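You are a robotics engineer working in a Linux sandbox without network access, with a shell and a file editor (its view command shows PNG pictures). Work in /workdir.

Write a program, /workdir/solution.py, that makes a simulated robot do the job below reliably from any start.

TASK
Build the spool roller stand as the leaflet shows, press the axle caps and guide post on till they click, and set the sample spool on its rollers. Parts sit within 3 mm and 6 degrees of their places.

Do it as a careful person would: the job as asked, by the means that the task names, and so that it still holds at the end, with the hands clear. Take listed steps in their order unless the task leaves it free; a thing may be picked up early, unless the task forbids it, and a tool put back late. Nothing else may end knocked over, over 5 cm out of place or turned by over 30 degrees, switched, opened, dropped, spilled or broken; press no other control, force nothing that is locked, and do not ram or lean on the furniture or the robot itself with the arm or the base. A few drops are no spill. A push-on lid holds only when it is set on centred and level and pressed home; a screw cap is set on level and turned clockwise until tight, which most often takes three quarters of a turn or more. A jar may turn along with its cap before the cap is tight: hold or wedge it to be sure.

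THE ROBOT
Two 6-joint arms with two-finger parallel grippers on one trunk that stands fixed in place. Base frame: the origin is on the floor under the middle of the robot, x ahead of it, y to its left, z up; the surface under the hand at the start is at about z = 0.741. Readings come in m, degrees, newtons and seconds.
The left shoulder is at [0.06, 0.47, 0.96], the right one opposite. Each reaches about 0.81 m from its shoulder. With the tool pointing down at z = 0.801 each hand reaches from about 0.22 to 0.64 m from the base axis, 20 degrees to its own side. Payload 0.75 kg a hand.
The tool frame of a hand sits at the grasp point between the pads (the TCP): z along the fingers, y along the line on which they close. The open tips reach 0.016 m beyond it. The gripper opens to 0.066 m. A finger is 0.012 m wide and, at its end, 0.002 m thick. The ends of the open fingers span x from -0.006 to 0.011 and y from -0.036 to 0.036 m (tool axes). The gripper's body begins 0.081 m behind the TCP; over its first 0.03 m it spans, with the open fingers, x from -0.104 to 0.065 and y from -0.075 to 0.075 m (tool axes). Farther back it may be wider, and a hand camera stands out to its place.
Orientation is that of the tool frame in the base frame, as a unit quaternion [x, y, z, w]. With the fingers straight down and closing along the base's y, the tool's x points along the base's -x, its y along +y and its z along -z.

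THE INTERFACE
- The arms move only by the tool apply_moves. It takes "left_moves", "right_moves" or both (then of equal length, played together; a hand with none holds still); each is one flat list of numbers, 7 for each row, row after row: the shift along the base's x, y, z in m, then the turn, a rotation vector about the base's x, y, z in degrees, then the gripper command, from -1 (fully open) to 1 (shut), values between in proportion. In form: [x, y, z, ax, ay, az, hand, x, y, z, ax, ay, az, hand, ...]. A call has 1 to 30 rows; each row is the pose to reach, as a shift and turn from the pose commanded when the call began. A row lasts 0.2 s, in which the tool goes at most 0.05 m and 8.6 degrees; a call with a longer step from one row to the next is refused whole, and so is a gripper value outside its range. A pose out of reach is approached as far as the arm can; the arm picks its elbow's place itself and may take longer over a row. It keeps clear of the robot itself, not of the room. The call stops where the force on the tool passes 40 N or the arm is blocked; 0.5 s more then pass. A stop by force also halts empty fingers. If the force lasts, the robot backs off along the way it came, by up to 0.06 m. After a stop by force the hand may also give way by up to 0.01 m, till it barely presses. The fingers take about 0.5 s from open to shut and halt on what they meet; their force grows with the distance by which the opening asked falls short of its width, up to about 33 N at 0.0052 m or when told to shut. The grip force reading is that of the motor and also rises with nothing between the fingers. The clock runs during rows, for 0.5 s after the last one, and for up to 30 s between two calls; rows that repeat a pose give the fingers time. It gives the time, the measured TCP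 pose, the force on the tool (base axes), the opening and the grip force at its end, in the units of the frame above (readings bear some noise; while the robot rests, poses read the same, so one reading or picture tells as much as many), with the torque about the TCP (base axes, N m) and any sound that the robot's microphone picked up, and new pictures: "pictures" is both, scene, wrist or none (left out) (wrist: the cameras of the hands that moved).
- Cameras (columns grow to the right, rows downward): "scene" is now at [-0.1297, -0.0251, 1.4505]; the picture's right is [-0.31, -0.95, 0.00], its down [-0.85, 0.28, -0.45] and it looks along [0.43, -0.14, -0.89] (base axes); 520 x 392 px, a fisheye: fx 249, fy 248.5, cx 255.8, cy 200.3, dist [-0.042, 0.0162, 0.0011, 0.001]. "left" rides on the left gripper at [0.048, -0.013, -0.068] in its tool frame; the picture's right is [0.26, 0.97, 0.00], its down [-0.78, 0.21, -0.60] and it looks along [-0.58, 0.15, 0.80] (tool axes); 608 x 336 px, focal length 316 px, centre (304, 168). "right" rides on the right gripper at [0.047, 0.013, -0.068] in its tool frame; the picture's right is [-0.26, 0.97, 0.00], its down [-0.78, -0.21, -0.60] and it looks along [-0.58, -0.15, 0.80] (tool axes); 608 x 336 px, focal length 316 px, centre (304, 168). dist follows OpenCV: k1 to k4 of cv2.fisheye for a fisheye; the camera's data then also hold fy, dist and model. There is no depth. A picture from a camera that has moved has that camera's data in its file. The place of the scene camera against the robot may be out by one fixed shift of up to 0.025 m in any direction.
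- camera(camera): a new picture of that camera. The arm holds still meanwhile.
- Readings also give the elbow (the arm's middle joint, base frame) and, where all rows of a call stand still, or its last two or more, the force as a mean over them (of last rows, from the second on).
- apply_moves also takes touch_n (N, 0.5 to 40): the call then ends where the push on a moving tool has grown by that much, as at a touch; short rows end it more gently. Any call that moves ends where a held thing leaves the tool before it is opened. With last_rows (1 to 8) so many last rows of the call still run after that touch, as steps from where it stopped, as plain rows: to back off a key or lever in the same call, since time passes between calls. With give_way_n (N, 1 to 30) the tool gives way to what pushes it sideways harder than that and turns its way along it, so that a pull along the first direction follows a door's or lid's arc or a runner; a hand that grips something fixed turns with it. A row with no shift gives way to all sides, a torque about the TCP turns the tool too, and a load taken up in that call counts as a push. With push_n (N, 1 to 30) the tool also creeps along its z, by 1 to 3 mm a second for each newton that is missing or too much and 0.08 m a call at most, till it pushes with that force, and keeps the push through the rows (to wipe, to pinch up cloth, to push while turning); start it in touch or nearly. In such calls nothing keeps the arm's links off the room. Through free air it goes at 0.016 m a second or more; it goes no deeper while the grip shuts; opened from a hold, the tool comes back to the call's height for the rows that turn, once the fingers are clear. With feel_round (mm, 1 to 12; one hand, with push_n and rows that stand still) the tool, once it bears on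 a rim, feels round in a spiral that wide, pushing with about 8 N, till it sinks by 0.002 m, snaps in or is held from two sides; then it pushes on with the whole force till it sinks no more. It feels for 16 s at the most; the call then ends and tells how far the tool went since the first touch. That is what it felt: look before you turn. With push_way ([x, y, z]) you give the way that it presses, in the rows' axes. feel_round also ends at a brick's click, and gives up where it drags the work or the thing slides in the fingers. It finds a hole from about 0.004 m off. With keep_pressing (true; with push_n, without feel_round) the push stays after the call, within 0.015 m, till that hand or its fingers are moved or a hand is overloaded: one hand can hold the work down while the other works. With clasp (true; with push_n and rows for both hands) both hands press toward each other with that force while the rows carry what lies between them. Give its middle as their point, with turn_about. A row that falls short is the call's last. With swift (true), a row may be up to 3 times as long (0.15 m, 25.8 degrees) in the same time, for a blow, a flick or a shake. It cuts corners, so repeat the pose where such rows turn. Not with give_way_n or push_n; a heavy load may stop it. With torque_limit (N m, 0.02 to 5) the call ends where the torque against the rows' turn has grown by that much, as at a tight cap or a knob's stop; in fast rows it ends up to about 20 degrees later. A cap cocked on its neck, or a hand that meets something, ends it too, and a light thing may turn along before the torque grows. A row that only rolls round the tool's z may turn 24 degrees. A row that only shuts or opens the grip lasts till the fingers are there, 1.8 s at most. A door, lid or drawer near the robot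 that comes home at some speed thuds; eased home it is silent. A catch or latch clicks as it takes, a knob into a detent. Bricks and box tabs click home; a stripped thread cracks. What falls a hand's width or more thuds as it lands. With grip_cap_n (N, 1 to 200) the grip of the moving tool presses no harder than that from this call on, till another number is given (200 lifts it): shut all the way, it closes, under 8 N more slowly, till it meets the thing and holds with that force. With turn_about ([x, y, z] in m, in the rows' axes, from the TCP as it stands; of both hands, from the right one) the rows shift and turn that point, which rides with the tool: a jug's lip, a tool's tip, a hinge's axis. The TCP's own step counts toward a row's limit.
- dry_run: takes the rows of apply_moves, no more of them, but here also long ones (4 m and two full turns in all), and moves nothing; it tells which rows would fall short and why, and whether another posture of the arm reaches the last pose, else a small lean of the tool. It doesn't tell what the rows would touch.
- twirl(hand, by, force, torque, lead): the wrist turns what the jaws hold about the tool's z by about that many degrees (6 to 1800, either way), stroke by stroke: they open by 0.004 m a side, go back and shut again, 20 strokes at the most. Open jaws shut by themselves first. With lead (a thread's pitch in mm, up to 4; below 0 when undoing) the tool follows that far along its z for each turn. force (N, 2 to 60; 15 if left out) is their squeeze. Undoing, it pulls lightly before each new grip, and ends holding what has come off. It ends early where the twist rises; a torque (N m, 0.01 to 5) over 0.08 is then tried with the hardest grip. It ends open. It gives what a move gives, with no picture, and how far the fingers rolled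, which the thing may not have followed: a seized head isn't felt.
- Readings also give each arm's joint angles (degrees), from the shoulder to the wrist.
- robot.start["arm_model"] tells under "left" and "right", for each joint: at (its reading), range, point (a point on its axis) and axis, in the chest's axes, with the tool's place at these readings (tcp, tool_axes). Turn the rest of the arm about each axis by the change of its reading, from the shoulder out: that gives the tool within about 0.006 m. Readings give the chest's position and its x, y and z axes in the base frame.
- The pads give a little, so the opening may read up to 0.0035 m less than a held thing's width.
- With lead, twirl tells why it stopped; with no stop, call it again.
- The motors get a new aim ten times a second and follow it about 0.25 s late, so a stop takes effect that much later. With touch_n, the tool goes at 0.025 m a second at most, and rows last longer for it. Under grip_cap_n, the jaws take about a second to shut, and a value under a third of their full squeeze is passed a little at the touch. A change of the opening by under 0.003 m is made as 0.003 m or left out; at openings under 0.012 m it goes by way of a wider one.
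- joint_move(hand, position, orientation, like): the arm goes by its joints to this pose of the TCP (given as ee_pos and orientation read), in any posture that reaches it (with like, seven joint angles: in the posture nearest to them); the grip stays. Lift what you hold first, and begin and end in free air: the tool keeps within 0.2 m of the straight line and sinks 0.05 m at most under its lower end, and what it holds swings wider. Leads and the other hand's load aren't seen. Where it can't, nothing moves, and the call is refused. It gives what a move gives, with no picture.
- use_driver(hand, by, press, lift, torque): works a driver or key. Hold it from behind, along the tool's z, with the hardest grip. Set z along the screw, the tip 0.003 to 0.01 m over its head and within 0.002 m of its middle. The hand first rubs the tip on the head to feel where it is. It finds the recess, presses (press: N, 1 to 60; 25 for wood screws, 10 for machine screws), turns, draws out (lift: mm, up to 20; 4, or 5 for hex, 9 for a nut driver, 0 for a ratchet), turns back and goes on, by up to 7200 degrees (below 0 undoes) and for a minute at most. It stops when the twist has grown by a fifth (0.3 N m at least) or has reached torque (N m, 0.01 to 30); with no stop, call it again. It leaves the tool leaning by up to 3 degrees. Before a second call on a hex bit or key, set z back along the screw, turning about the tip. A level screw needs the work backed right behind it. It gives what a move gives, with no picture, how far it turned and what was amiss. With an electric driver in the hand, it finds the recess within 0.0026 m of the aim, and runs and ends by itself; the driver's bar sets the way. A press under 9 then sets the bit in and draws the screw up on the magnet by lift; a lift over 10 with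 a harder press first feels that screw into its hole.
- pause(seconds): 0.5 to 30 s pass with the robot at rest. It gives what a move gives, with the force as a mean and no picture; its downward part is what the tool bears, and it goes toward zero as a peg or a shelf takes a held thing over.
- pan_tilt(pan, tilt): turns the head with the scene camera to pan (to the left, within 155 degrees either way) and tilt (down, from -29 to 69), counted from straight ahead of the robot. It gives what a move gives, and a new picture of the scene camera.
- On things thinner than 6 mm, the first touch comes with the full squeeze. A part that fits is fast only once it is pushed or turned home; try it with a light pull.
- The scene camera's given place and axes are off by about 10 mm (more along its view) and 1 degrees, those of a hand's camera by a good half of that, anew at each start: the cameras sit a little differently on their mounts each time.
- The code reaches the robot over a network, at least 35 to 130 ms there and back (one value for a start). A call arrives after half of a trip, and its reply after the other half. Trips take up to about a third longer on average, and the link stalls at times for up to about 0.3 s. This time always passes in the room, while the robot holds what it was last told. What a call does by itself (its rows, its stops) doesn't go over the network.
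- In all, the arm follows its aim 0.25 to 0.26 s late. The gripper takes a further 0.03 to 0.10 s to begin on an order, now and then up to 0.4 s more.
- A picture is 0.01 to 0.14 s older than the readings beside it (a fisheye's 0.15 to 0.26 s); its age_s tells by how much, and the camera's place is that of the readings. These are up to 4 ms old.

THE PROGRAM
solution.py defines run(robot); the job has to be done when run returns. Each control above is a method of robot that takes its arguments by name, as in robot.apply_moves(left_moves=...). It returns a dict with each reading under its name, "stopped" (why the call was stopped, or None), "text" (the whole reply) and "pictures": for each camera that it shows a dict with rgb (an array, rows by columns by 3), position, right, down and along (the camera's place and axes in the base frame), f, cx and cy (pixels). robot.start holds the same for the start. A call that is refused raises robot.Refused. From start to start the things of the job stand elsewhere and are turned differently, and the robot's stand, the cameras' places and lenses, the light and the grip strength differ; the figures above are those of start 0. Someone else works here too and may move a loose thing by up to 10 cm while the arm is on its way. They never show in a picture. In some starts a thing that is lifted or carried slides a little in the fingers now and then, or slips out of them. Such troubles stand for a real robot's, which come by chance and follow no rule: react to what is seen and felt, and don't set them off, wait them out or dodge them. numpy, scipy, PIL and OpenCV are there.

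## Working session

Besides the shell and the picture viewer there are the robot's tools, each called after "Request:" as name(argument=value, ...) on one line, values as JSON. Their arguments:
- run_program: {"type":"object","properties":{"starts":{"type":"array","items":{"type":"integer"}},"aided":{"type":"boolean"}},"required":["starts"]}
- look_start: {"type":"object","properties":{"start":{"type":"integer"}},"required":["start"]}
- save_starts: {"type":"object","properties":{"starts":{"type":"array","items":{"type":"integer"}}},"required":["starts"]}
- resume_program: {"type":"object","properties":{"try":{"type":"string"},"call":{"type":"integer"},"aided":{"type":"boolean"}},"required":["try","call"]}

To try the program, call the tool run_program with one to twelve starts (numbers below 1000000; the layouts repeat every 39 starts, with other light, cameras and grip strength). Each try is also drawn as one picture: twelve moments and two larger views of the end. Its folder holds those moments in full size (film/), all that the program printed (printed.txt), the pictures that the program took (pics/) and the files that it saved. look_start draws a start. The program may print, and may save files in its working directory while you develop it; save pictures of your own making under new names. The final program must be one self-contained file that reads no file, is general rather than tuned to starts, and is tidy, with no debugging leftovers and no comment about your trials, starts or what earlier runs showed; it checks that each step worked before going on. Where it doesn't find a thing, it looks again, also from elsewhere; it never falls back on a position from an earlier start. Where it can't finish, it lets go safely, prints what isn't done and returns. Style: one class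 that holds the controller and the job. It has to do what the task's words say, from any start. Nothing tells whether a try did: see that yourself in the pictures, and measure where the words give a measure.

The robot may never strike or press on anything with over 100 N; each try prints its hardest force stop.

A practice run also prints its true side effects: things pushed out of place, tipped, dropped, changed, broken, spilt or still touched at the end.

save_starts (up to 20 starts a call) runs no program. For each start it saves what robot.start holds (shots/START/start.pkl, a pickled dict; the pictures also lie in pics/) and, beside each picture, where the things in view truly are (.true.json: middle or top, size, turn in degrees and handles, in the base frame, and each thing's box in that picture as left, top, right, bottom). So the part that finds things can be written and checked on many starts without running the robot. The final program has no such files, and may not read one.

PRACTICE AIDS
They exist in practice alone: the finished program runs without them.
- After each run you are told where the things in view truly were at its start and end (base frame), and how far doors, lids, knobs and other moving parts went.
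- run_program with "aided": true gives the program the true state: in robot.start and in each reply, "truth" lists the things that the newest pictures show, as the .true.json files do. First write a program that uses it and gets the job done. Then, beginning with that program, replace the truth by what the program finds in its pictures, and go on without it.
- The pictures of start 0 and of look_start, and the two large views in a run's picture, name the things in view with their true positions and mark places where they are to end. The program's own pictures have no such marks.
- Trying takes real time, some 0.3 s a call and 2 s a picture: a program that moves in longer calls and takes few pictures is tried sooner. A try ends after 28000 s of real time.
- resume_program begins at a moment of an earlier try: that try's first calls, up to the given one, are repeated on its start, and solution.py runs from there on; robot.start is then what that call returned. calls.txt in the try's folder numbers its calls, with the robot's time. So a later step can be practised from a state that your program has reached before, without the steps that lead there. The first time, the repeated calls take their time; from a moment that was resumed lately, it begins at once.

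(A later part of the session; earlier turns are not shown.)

```bash
cd /workdir; cmp solution.py /tmp/final_v1.py && echo same; ls -d runs/107_*; for d in runs/107_*; do echo "== $d"; ls $d | tr '\n' ' '; echo; wc -l $d/calls.txt; done | head -50; head -5 runs/107_start348/calls.txt
```

```text
same
runs/107_start347
runs/107_start348
runs/107_start349
runs/107_start350
runs/107_start351
runs/107_start352
runs/107_start353
runs/107_start354
runs/107_start355
runs/107_start356
runs/107_start357
runs/107_start358
== runs/107_start347
calls.txt film film.png pics printed.txt solution.py 
1818 runs/107_start347/calls.txt
== runs/107_start348
calls.txt film film.png pics printed.txt solution.py 
2106 runs/107_start348/calls.txt
== runs/107_start349
calls.txt film film.png pics printed.txt solution.py 
2287 runs/107_start349/calls.txt
== runs/107_start350
calls.txt film film.png pics printed.txt solution.py 
1807 runs/107_start350/calls.txt
== runs/107_start351
calls.txt film film.png pics printed.txt solution.py 
2081 runs/107_start351/calls.txt
== runs/107_start352
calls.txt film film.png pics printed.txt solution.py 
1833 runs/107_start352/calls.txt
== runs/107_start353
calls.txt film film.png pics printed.txt solution.py 
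2466 runs/107_start353/calls.txt
== runs/107_start354
calls.txt film film.png pics printed.txt solution.py 
2467 runs/107_start354/calls.txt
== runs/107_start355
calls.txt film film.png pics printed.txt solution.py 
2487 runs/107_start355/calls.txt
== runs/107_start356
calls.txt film film.png pics printed.txt solution.py 
1797 runs/107_start356/calls.txt
== runs/107_start357
calls.txt film film.png pics printed.txt solution.py 
1737 runs/107_start357/calls.txt
== runs/107_start358
calls.txt film film.png pics printed.txt solution.py 
1927 runs/107_start358/calls.txt
1 0.8 s joint_move
2 1.6 s joint_move
3 5.5 s apply_moves
4 6.3 s joint_move
5 7.8 s apply_moves
```

```bash
cd /workdir; for d in runs/107_*; do echo "== $d: left-the-tool $(grep -ci 'left the tool' $d/calls.txt) thud $(grep -ci 'thud' $d/calls.txt) snap $(grep -ci 'snap' $d/calls.txt) click $(grep -ci 'click' $d/calls.txt)"; done
```

```text
== runs/107_start347: left-the-tool 0 thud 0 snap 0 click 0
== runs/107_start348: left-the-tool 0 thud 0 snap 0 click 0
== runs/107_start349: left-the-tool 0 thud 0 snap 0 click 0
== runs/107_start350: left-the-tool 0 thud 0 snap 0 click 0
== runs/107_start351: left-the-tool 0 thud 0 snap 0 click 0
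== runs/107_start352: left-the-tool 0 thud 0 snap 0 click 0
== runs/107_start353: left-the-tool 0 thud 0 snap 0 click 0
== runs/107_start354: left-the-tool 0 thud 0 snap 0 click 0
== runs/107_start355: left-the-tool 0 thud 0 snap 0 click 0
== runs/107_start356: left-the-tool 0 thud 0 snap 0 click 0
== runs/107_start357: left-the-tool 0 thud 0 snap 0 click 0
== runs/107_start358: left-the-tool 0 thud 0 snap 0 click 0
```

```bash
cd /workdir; cat runs/107_*/calls.txt | awk '{$1="";$2="";$3="";print}' | sort | uniq -c | sort -rn | head -20; wc -c runs/107_*/printed.txt; ls runs/107_start348/film; ls runs/107_start348/pics | tail -8; ls runs/107_start348/pics | wc -l
```

```text
  16439    joint_move
   6425    apply_moves
   1949    camera
0 runs/107_start347/printed.txt
0 runs/107_start348/printed.txt
0 runs/107_start349/printed.txt
0 runs/107_start350/printed.txt
0 runs/107_start351/printed.txt
0 runs/107_start352/printed.txt
0 runs/107_start353/printed.txt
0 runs/107_start354/printed.txt
0 runs/107_start355/printed.txt
0 runs/107_start356/printed.txt
0 runs/107_start357/printed.txt
0 runs/107_start358/printed.txt
0 total
00_0s.png
01_63s.png
02_148s.png
03_265s.png
04_413s.png
05_779s.png
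06_960s.png
07_1317s.png
08_1625s.png
09_1997s.png
10_2733s.png
11_2987s.png
919_right.json
919_right.png
922_right.json
922_right.png
928_left.json
928_left.png
943_right.json
943_right.png
332
```

View /workdir/runs/107_start348/film.png

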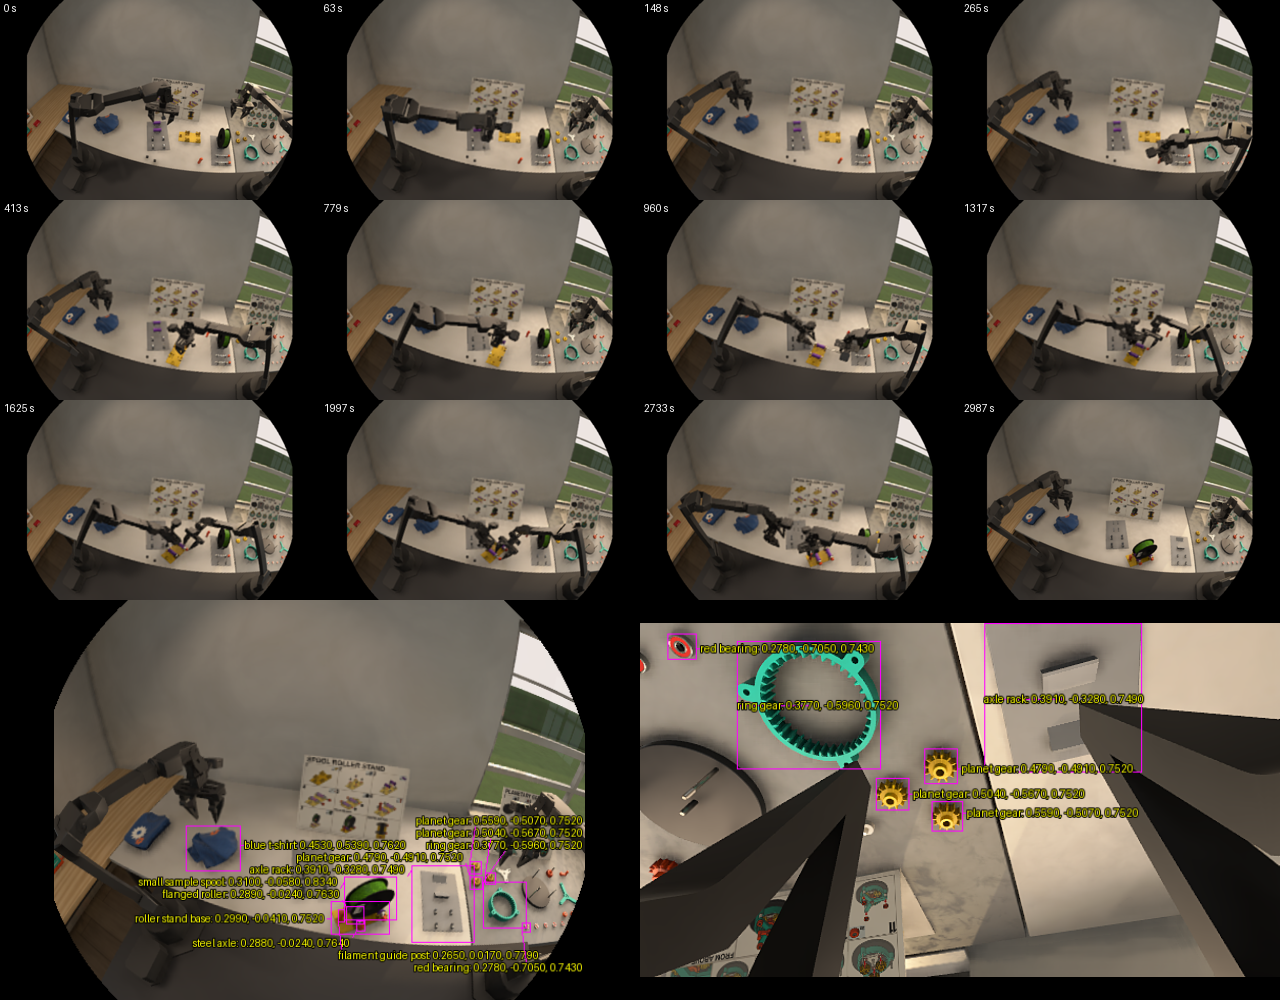

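View /workdir/runs/107_start354/film.png

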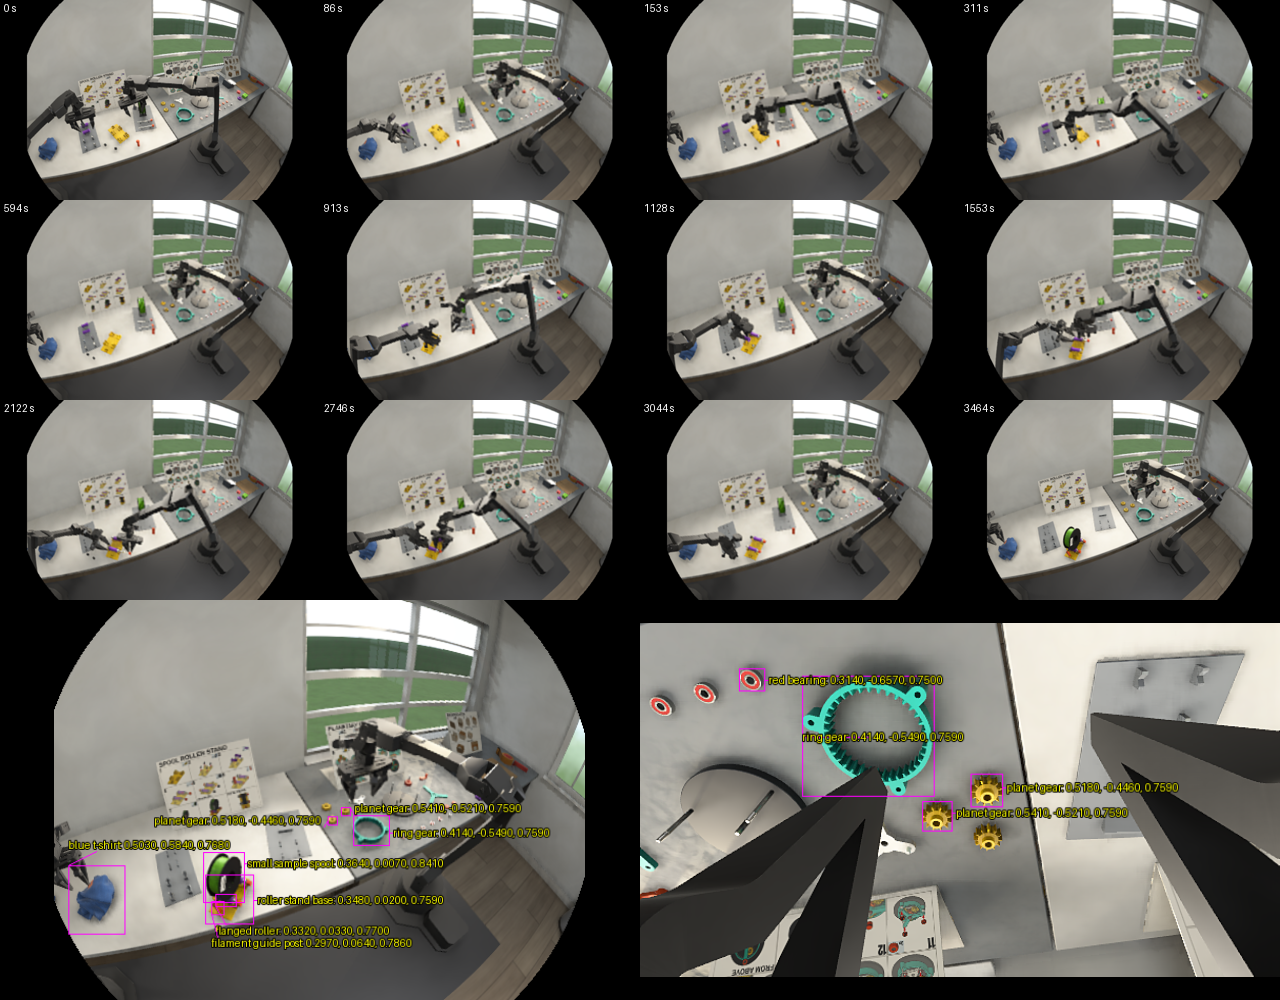

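```bash
cd /workdir; cat > /tmp/mont.py <<'E'
import glob,os,sys,cv2,numpy as np
s=sys.argv[1]; n=int(sys.argv[2])
fs=sorted(glob.glob(f'runs/107_start{s}/pics/*.png'),key=lambda f:int(os.path.basename(f).split('_')[0]))
fs=fs[-n:]
ims=[]
for f in fs:
    im=cv2.resize(cv2.imread(f),(380,210))
    cv2.putText(im,os.path.basename(f),(4,16),0,0.5,(0,255,255),1)
    ims.append(im)
while len(ims)%5: ims.append(np.zeros_like(ims[0]))
cv2.imwrite(f'/tmp/m_{s}.png',np.vstack([np.hstack(ims[i:i+5]) for i in range(0,len(ims),5)]))
E
python3 /tmp/mont.py 348 35; grep -n "def \|click\|snap" solution.py | sed -n '1,400p' | grep -n -i "cap\|post\|click\|snap\|def run\|def build\|def attempt" 
```

```text
89:953:        self.base, self.parts, self.outline, self.done, self.clicked = None, [], None, 0, False
92:971:        self.clicked |= 'snap' in reply['text'] or 'click' in reply['text']
121:1234:    def find_hole(self, cap):
144:1457:        A cap that does not click has pushed its axle back, so the next time the axle is pressed against it.
165:1652:        """Pushes a step's part in till it is so far out, snaps or sticks; returns how far out it is then.
167:1664:        while out > end and not self.clicked and stalls < patience:
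171:1732:    def press_cap(self, plan):
172:1733:        """Squeezes a cap toward the roller's flange, harder and harder till it clicks."""
173:1735:        while not self.clicked and arm.opening > shut / MM - 14 and arm.width > shut - 4 * MM:
174:1740:        elif not self.clicked:
176:1745:        """Presses on top of a part with shut fingers, till it clicks or sinks no further."""
199:2029:        if thing.lost and not self.clicked:
200:2032:        if step.kind in (CAP, POST) and self.clicked:
205:2089:    def build(self):
206:2094:                self.done, self.clicked = self.done + 1, False
207:2103:def run(robot):
```

View /tmp/m_348.png

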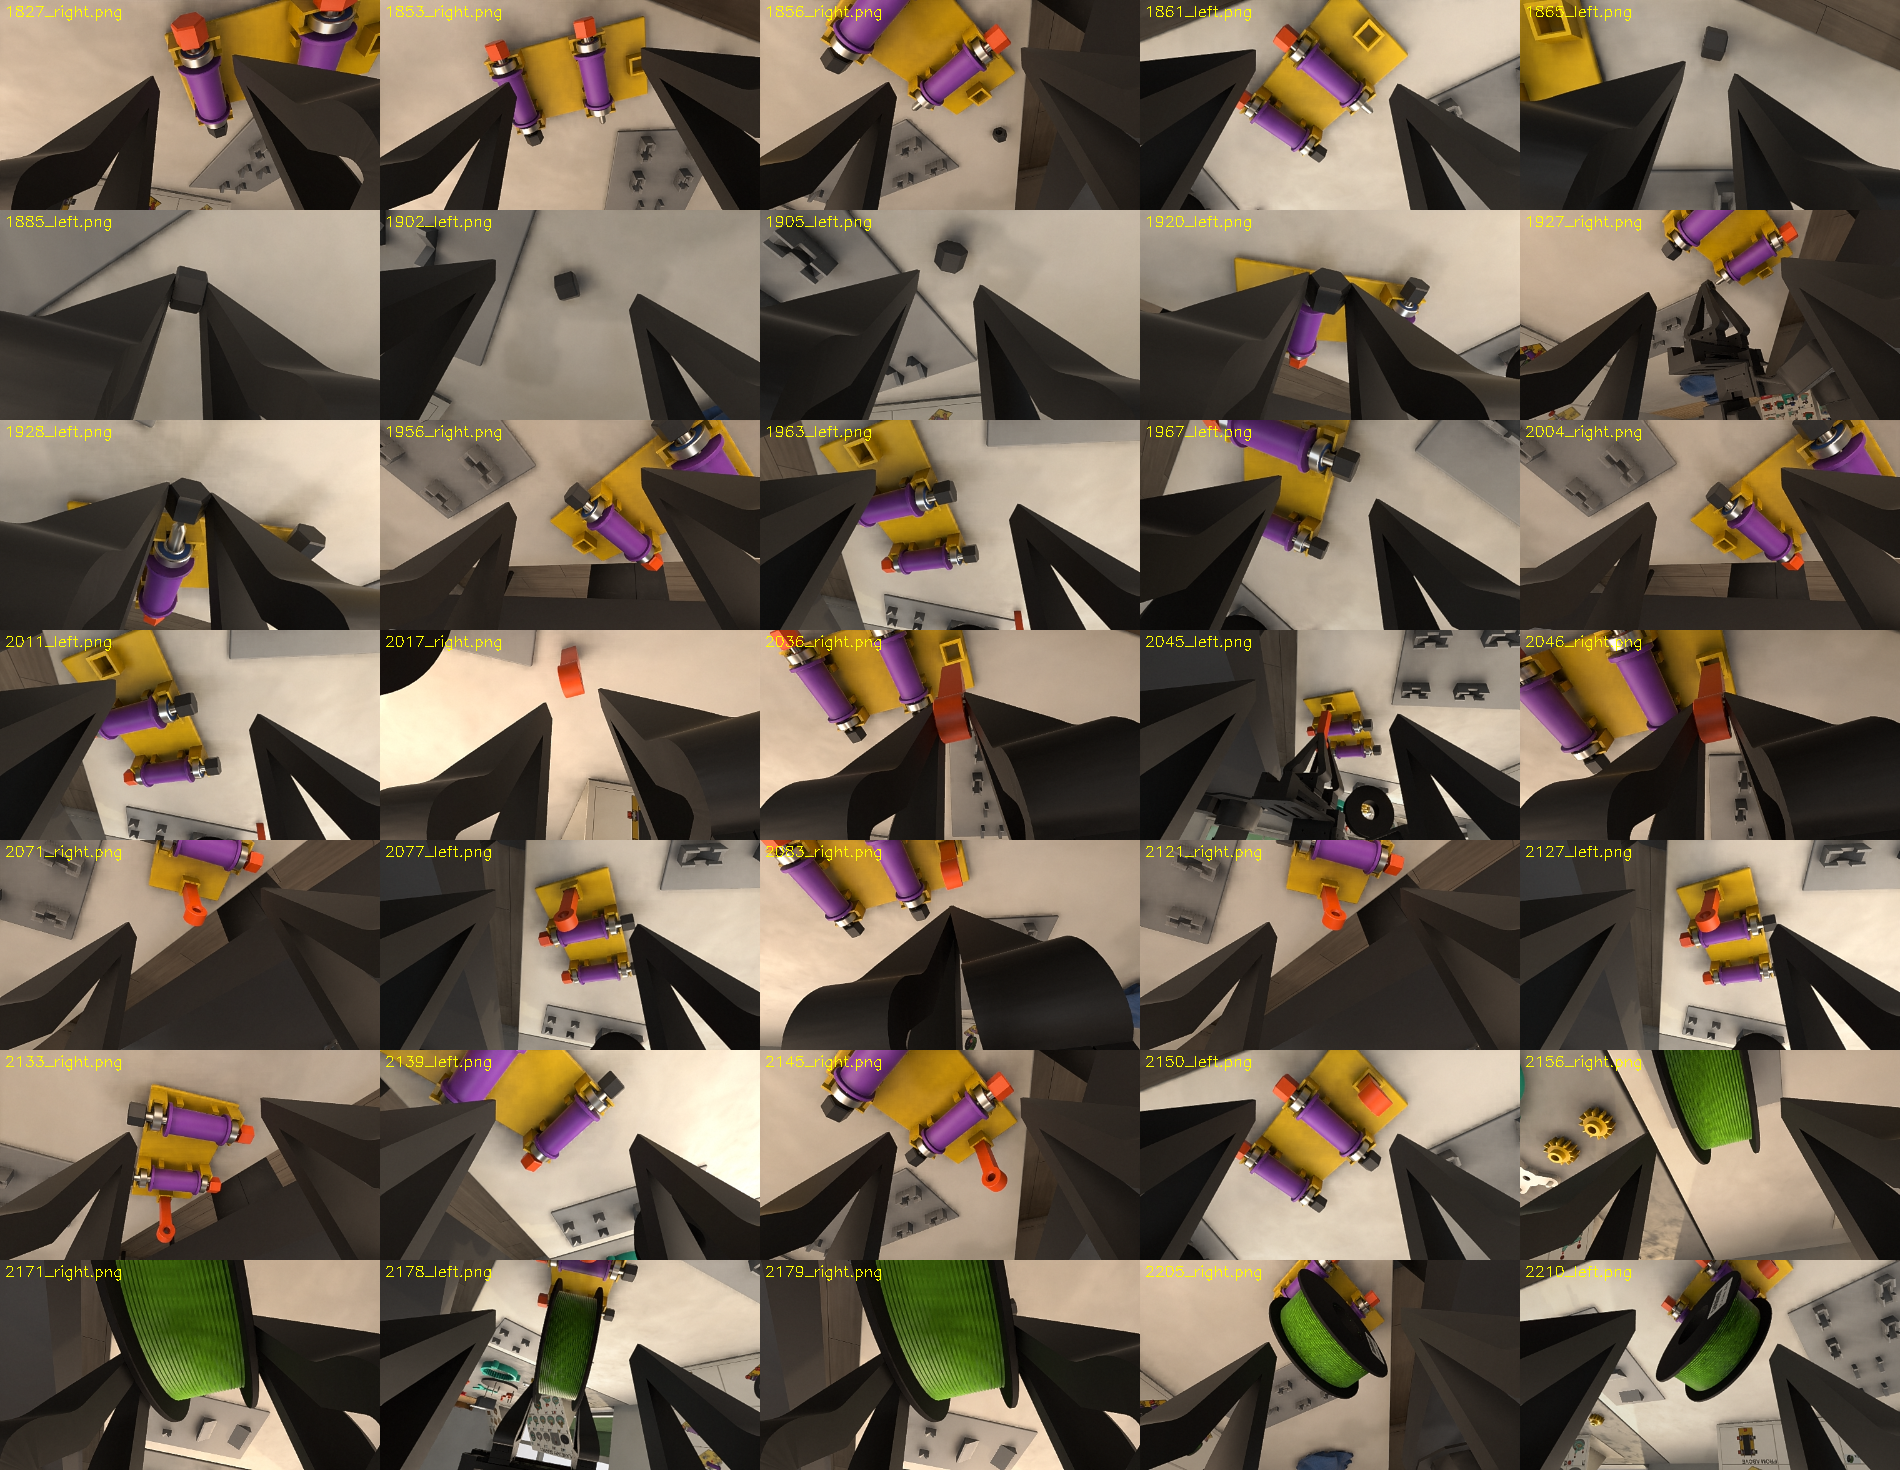

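```bash
cd /workdir; sed -n '2015,2104p' solution.py; cat > /tmp/mont2.py <<'E'
import glob,os,sys,cv2,numpy as np
rows=[]
for s in range(347,359):
    fs=sorted(glob.glob(f'runs/107_start{s}/pics/*.png'),key=lambda f:int(os.path.basename(f).split('_')[0]))
    ims=[]
    for f in (fs[-10],fs[-8],fs[-7],fs[-2],fs[-1]):
        im=cv2.resize(cv2.imread(f),(380,210))
        cv2.putText(im,f'{s} '+os.path.basename(f),(4,16),0,0.5,(0,255,255),1)
        ims.append(im)
    rows.append(np.hstack(ims))
cv2.imwrite('/tmp/ma.png',np.vstack(rows[:6]));cv2.imwrite('/tmp/mb.png',np.vstack(rows[6:]))
E
python3 /tmp/mont2.py; grep -n "open(\|imwrite\|pickle\|truth\|import " solution.py
```

```text
            self.make_room(way[-1], way)
            self.slide_base(way)

    def restore(self, numbers):
        """Presses those of these steps' rollers down again that have worked out of their seats."""
        for number in numbers:
            out = self.seating(number)
            self.parts[number].on, self.parts[number].lost = self.base, False
            if 2 * MM < out < np.inf:
                self.press_home(number, out)

    def mount(self, number):
        """Looks at how far a step has got and does the next thing that it needs; tells whether it is done."""
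        step, thing = STEPS[number], self.parts[number]
        if thing.lost and not self.clicked:
            self.refind(thing)
        out = self.seating(number)
        if step.kind in (CAP, POST) and self.clicked:
            thing.on, thing.lost = self.base, False
            return True
        if step.kind not in (CAP, POST) and out < 2.5 * MM:
            return True
        if self.effort(number, self.base.pose, self.supply(number), 6) > 6:
            self.stage_base()
        self.make_room(self.base.pose)
        if thing.presses or step.kind is not AXLE and thing.on is not self.base:
            self.restore(step.relies)
        if out > step.caught:
            self.put_in(number)
        else:
            self.press_home(number, out)
        return False

    def free_hands(self):
        """Gets both hands clear after a mishap. A part that is still carried goes back where it came from."""
        for arm in sorted(self.arms.values(), key=lambda arm: bool(arm.load)):
            thing = arm.load
            if thing and not thing.on:
                if arm.width > arm.grip.width - 4 * MM:
                    with suppress(RuntimeError):
                        self.park(self.other(arm))
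                    self.set_down(arm, *arm.source)
                else:
                    thing.lost = True
            if arm.engaged:
                self.release(arm)

    def persist(self, action, tries):
        """Repeats an action while it reports that it is not through, clearing up after each mishap."""
        trouble = None
        for _ in range(tries):
            try:
                if trouble:
                    self.free_hands()
                if trouble and self.parts:
                    self.confirm(self.base)
                trouble = None
                if action() is not False:
                    return
            except (RuntimeError, ValueError, self.robot.Refused) as error:
                trouble = error
        raise RuntimeError(trouble or 'it does not go home')

    def prepare(self):
        self.persist(self.survey, 3)
        self.persist(self.stage_base, 4)
        with suppress(RuntimeError):
            self.persist(partial(self.calibrate_arms, 0.2, 0.08, 4), 1)

    def stand_back(self):
        self.free_hands()
        for arm in self.arms.values():
            self.park(arm)

    def build(self):
        try:
            self.prepare()
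            while self.done < len(STEPS):
                self.persist(partial(self.mount, self.done), 11)
                self.done, self.clicked = self.done + 1, False
        except RuntimeError as error:
            print('Not mounted:', ', '.join(step.kind.name for step in STEPS[self.done:]), '-', error)
        try:
            self.persist(self.stand_back, 3)
        except RuntimeError as error:
            print('Not clear: the hands -', error)


def run(robot):
    Builder(robot).build()
7:from contextlib import suppress
8:from functools import cache, partial
9:from itertools import islice, product, tee
10:from types import SimpleNamespace as Record
12:import cv2
13:import numpy as np
14:from numpy.linalg import inv, norm
15:from scipy.linalg import block_diag
16:from scipy.spatial.transform import Rotation
```

View /tmp/ma.png

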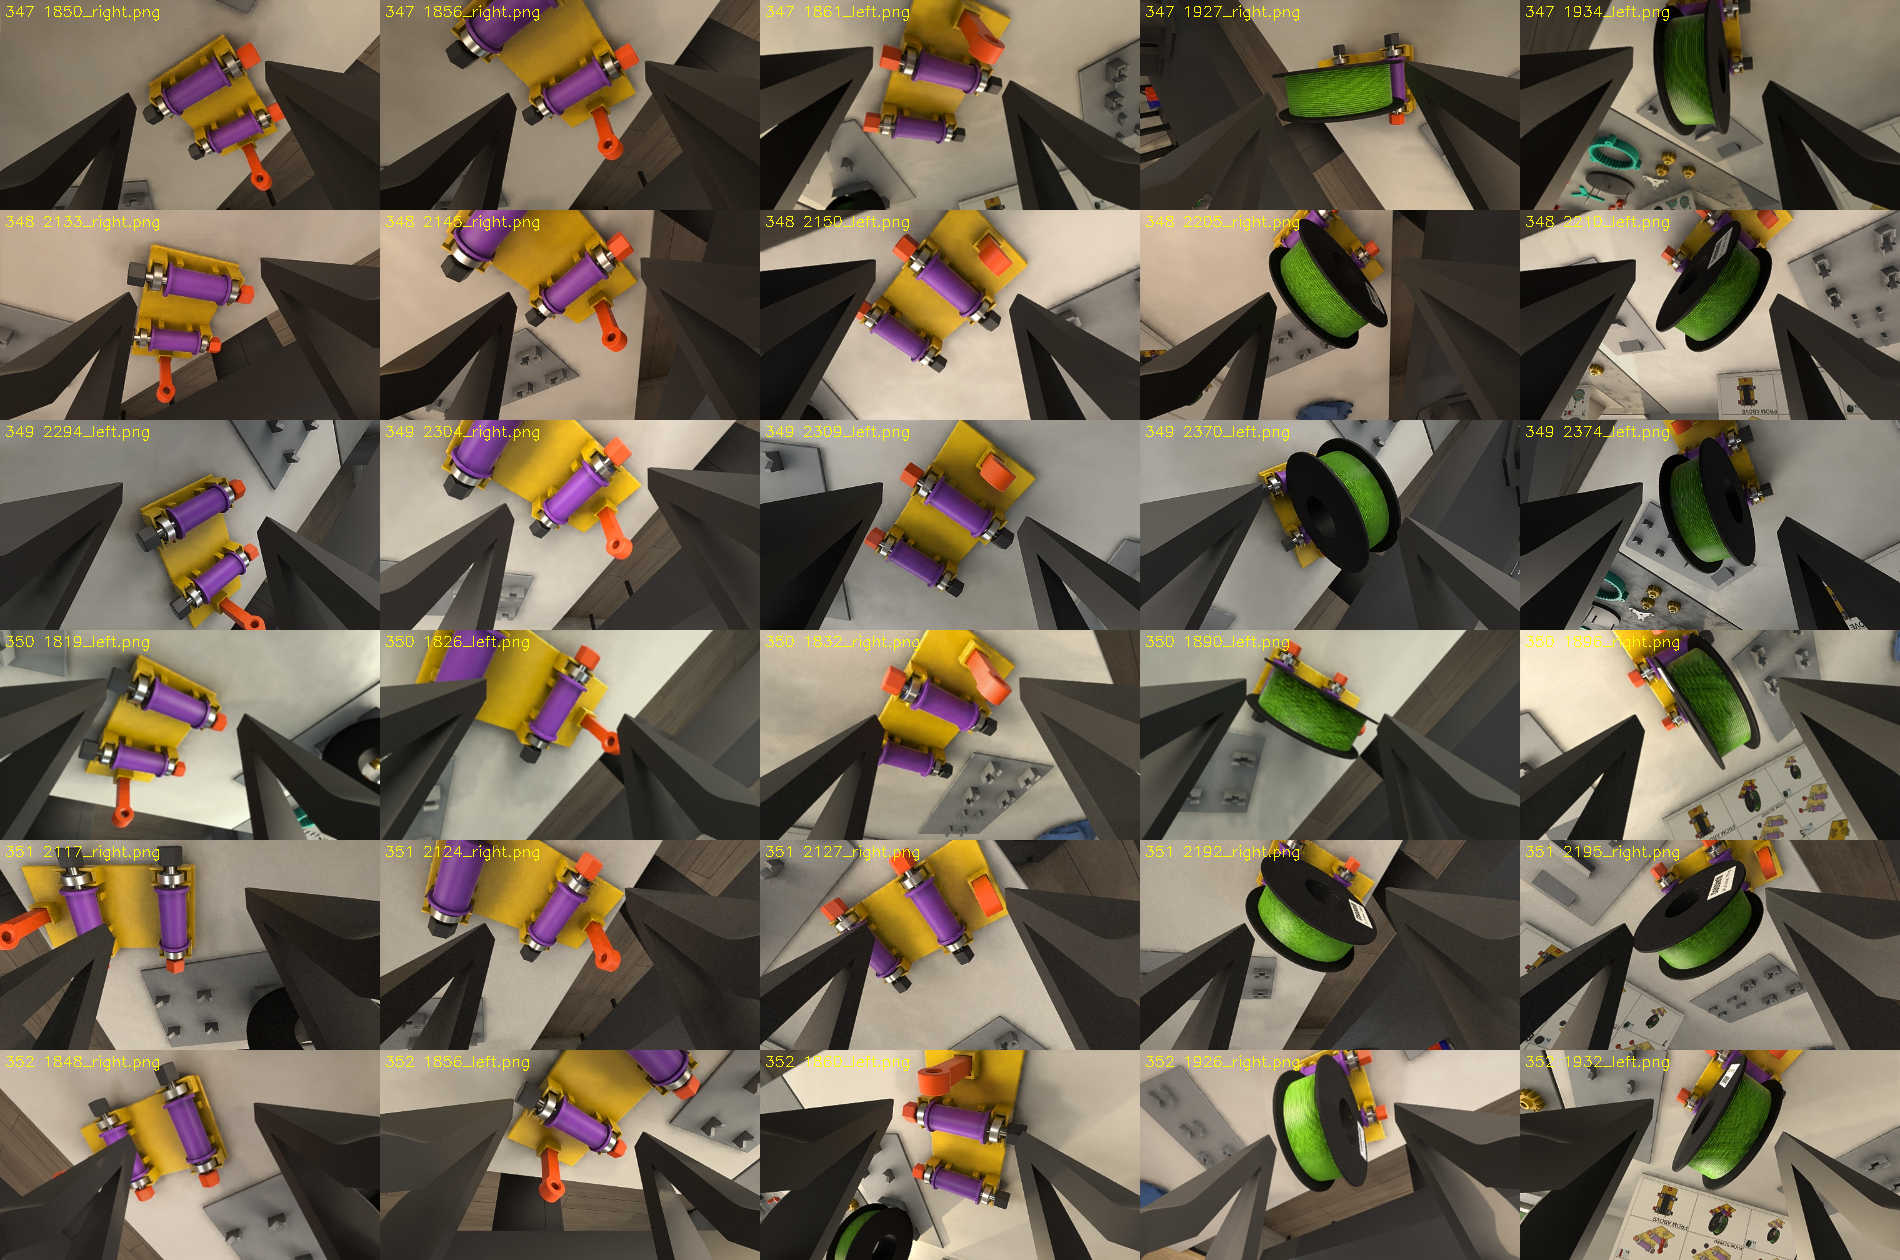

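View /tmp/mb.png

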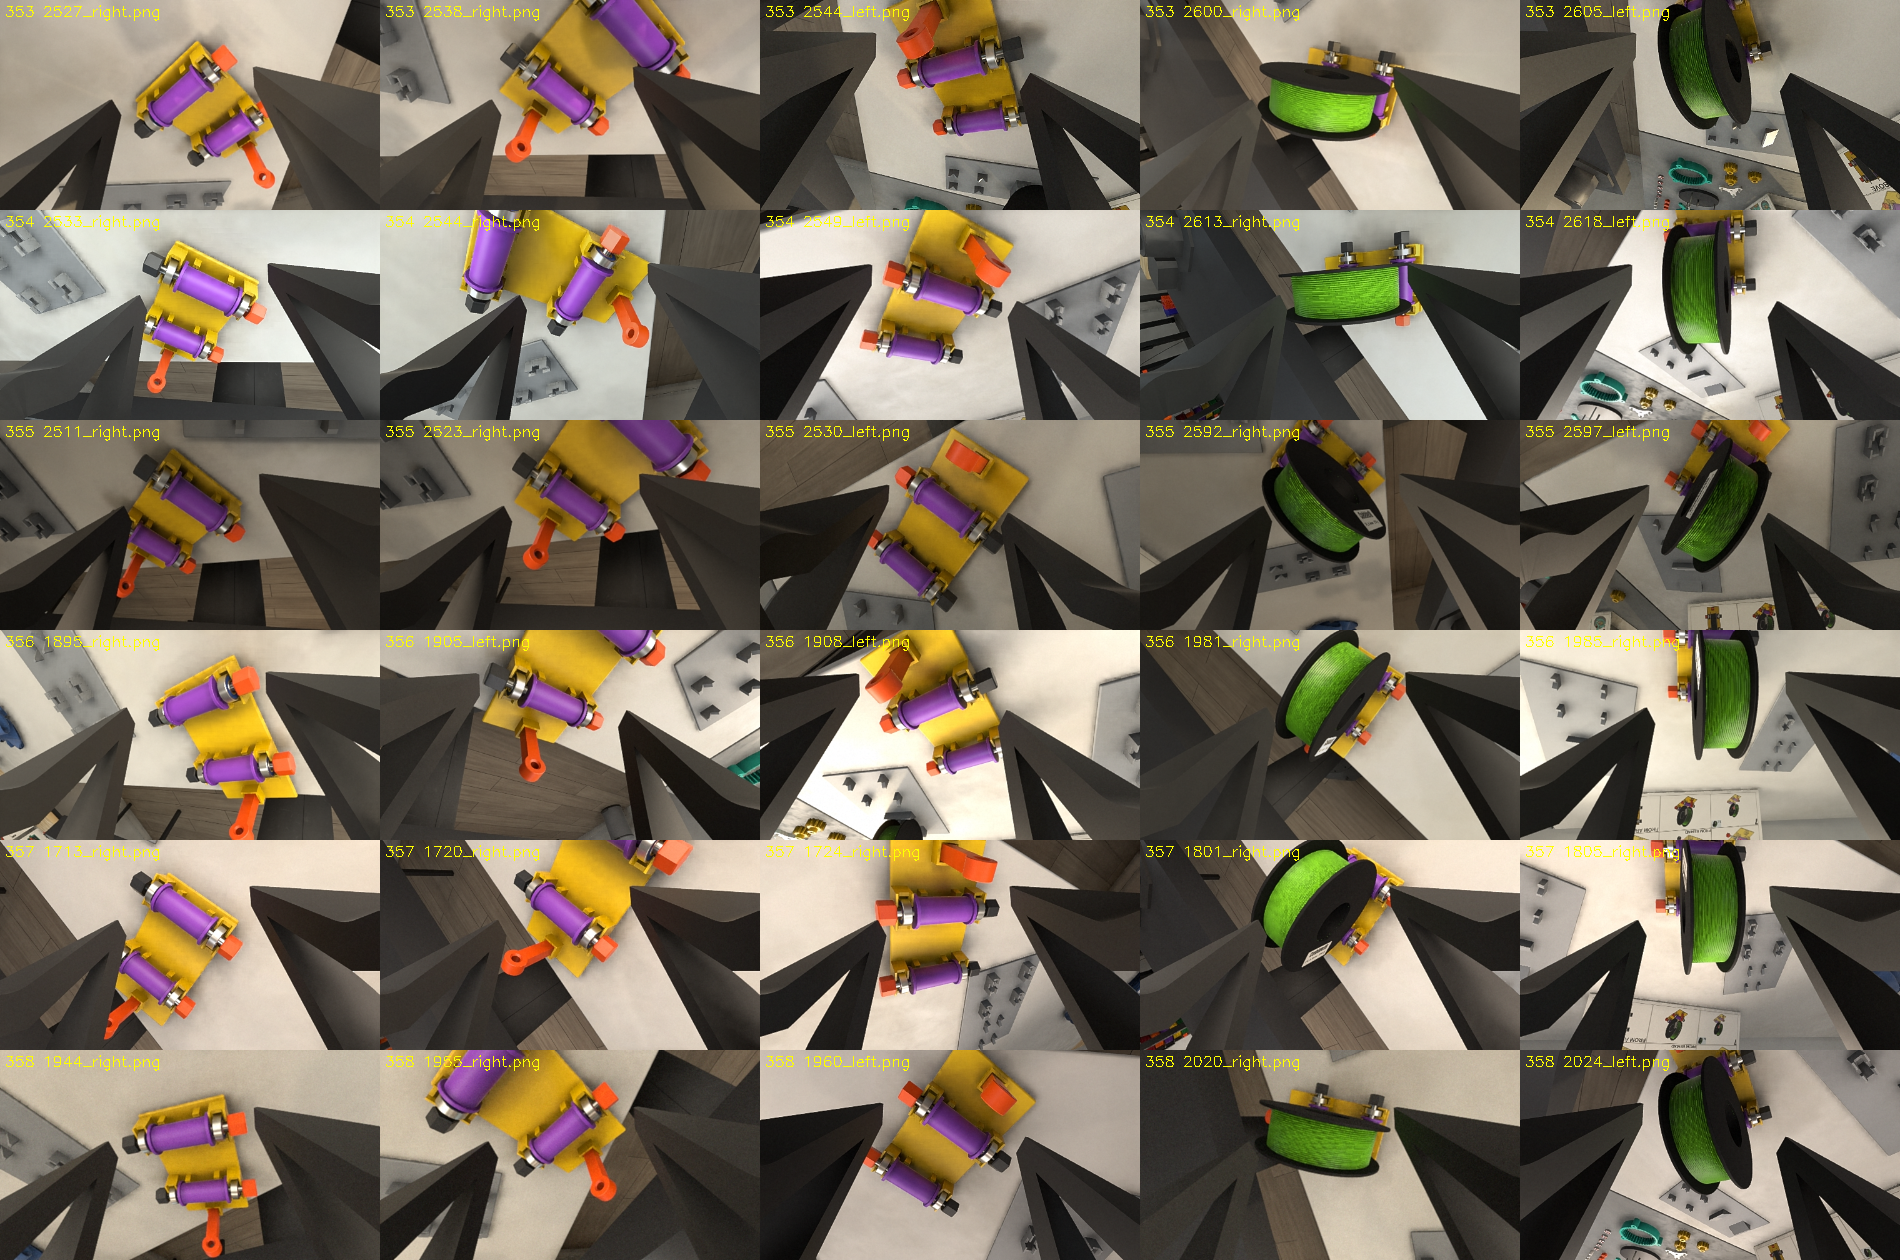

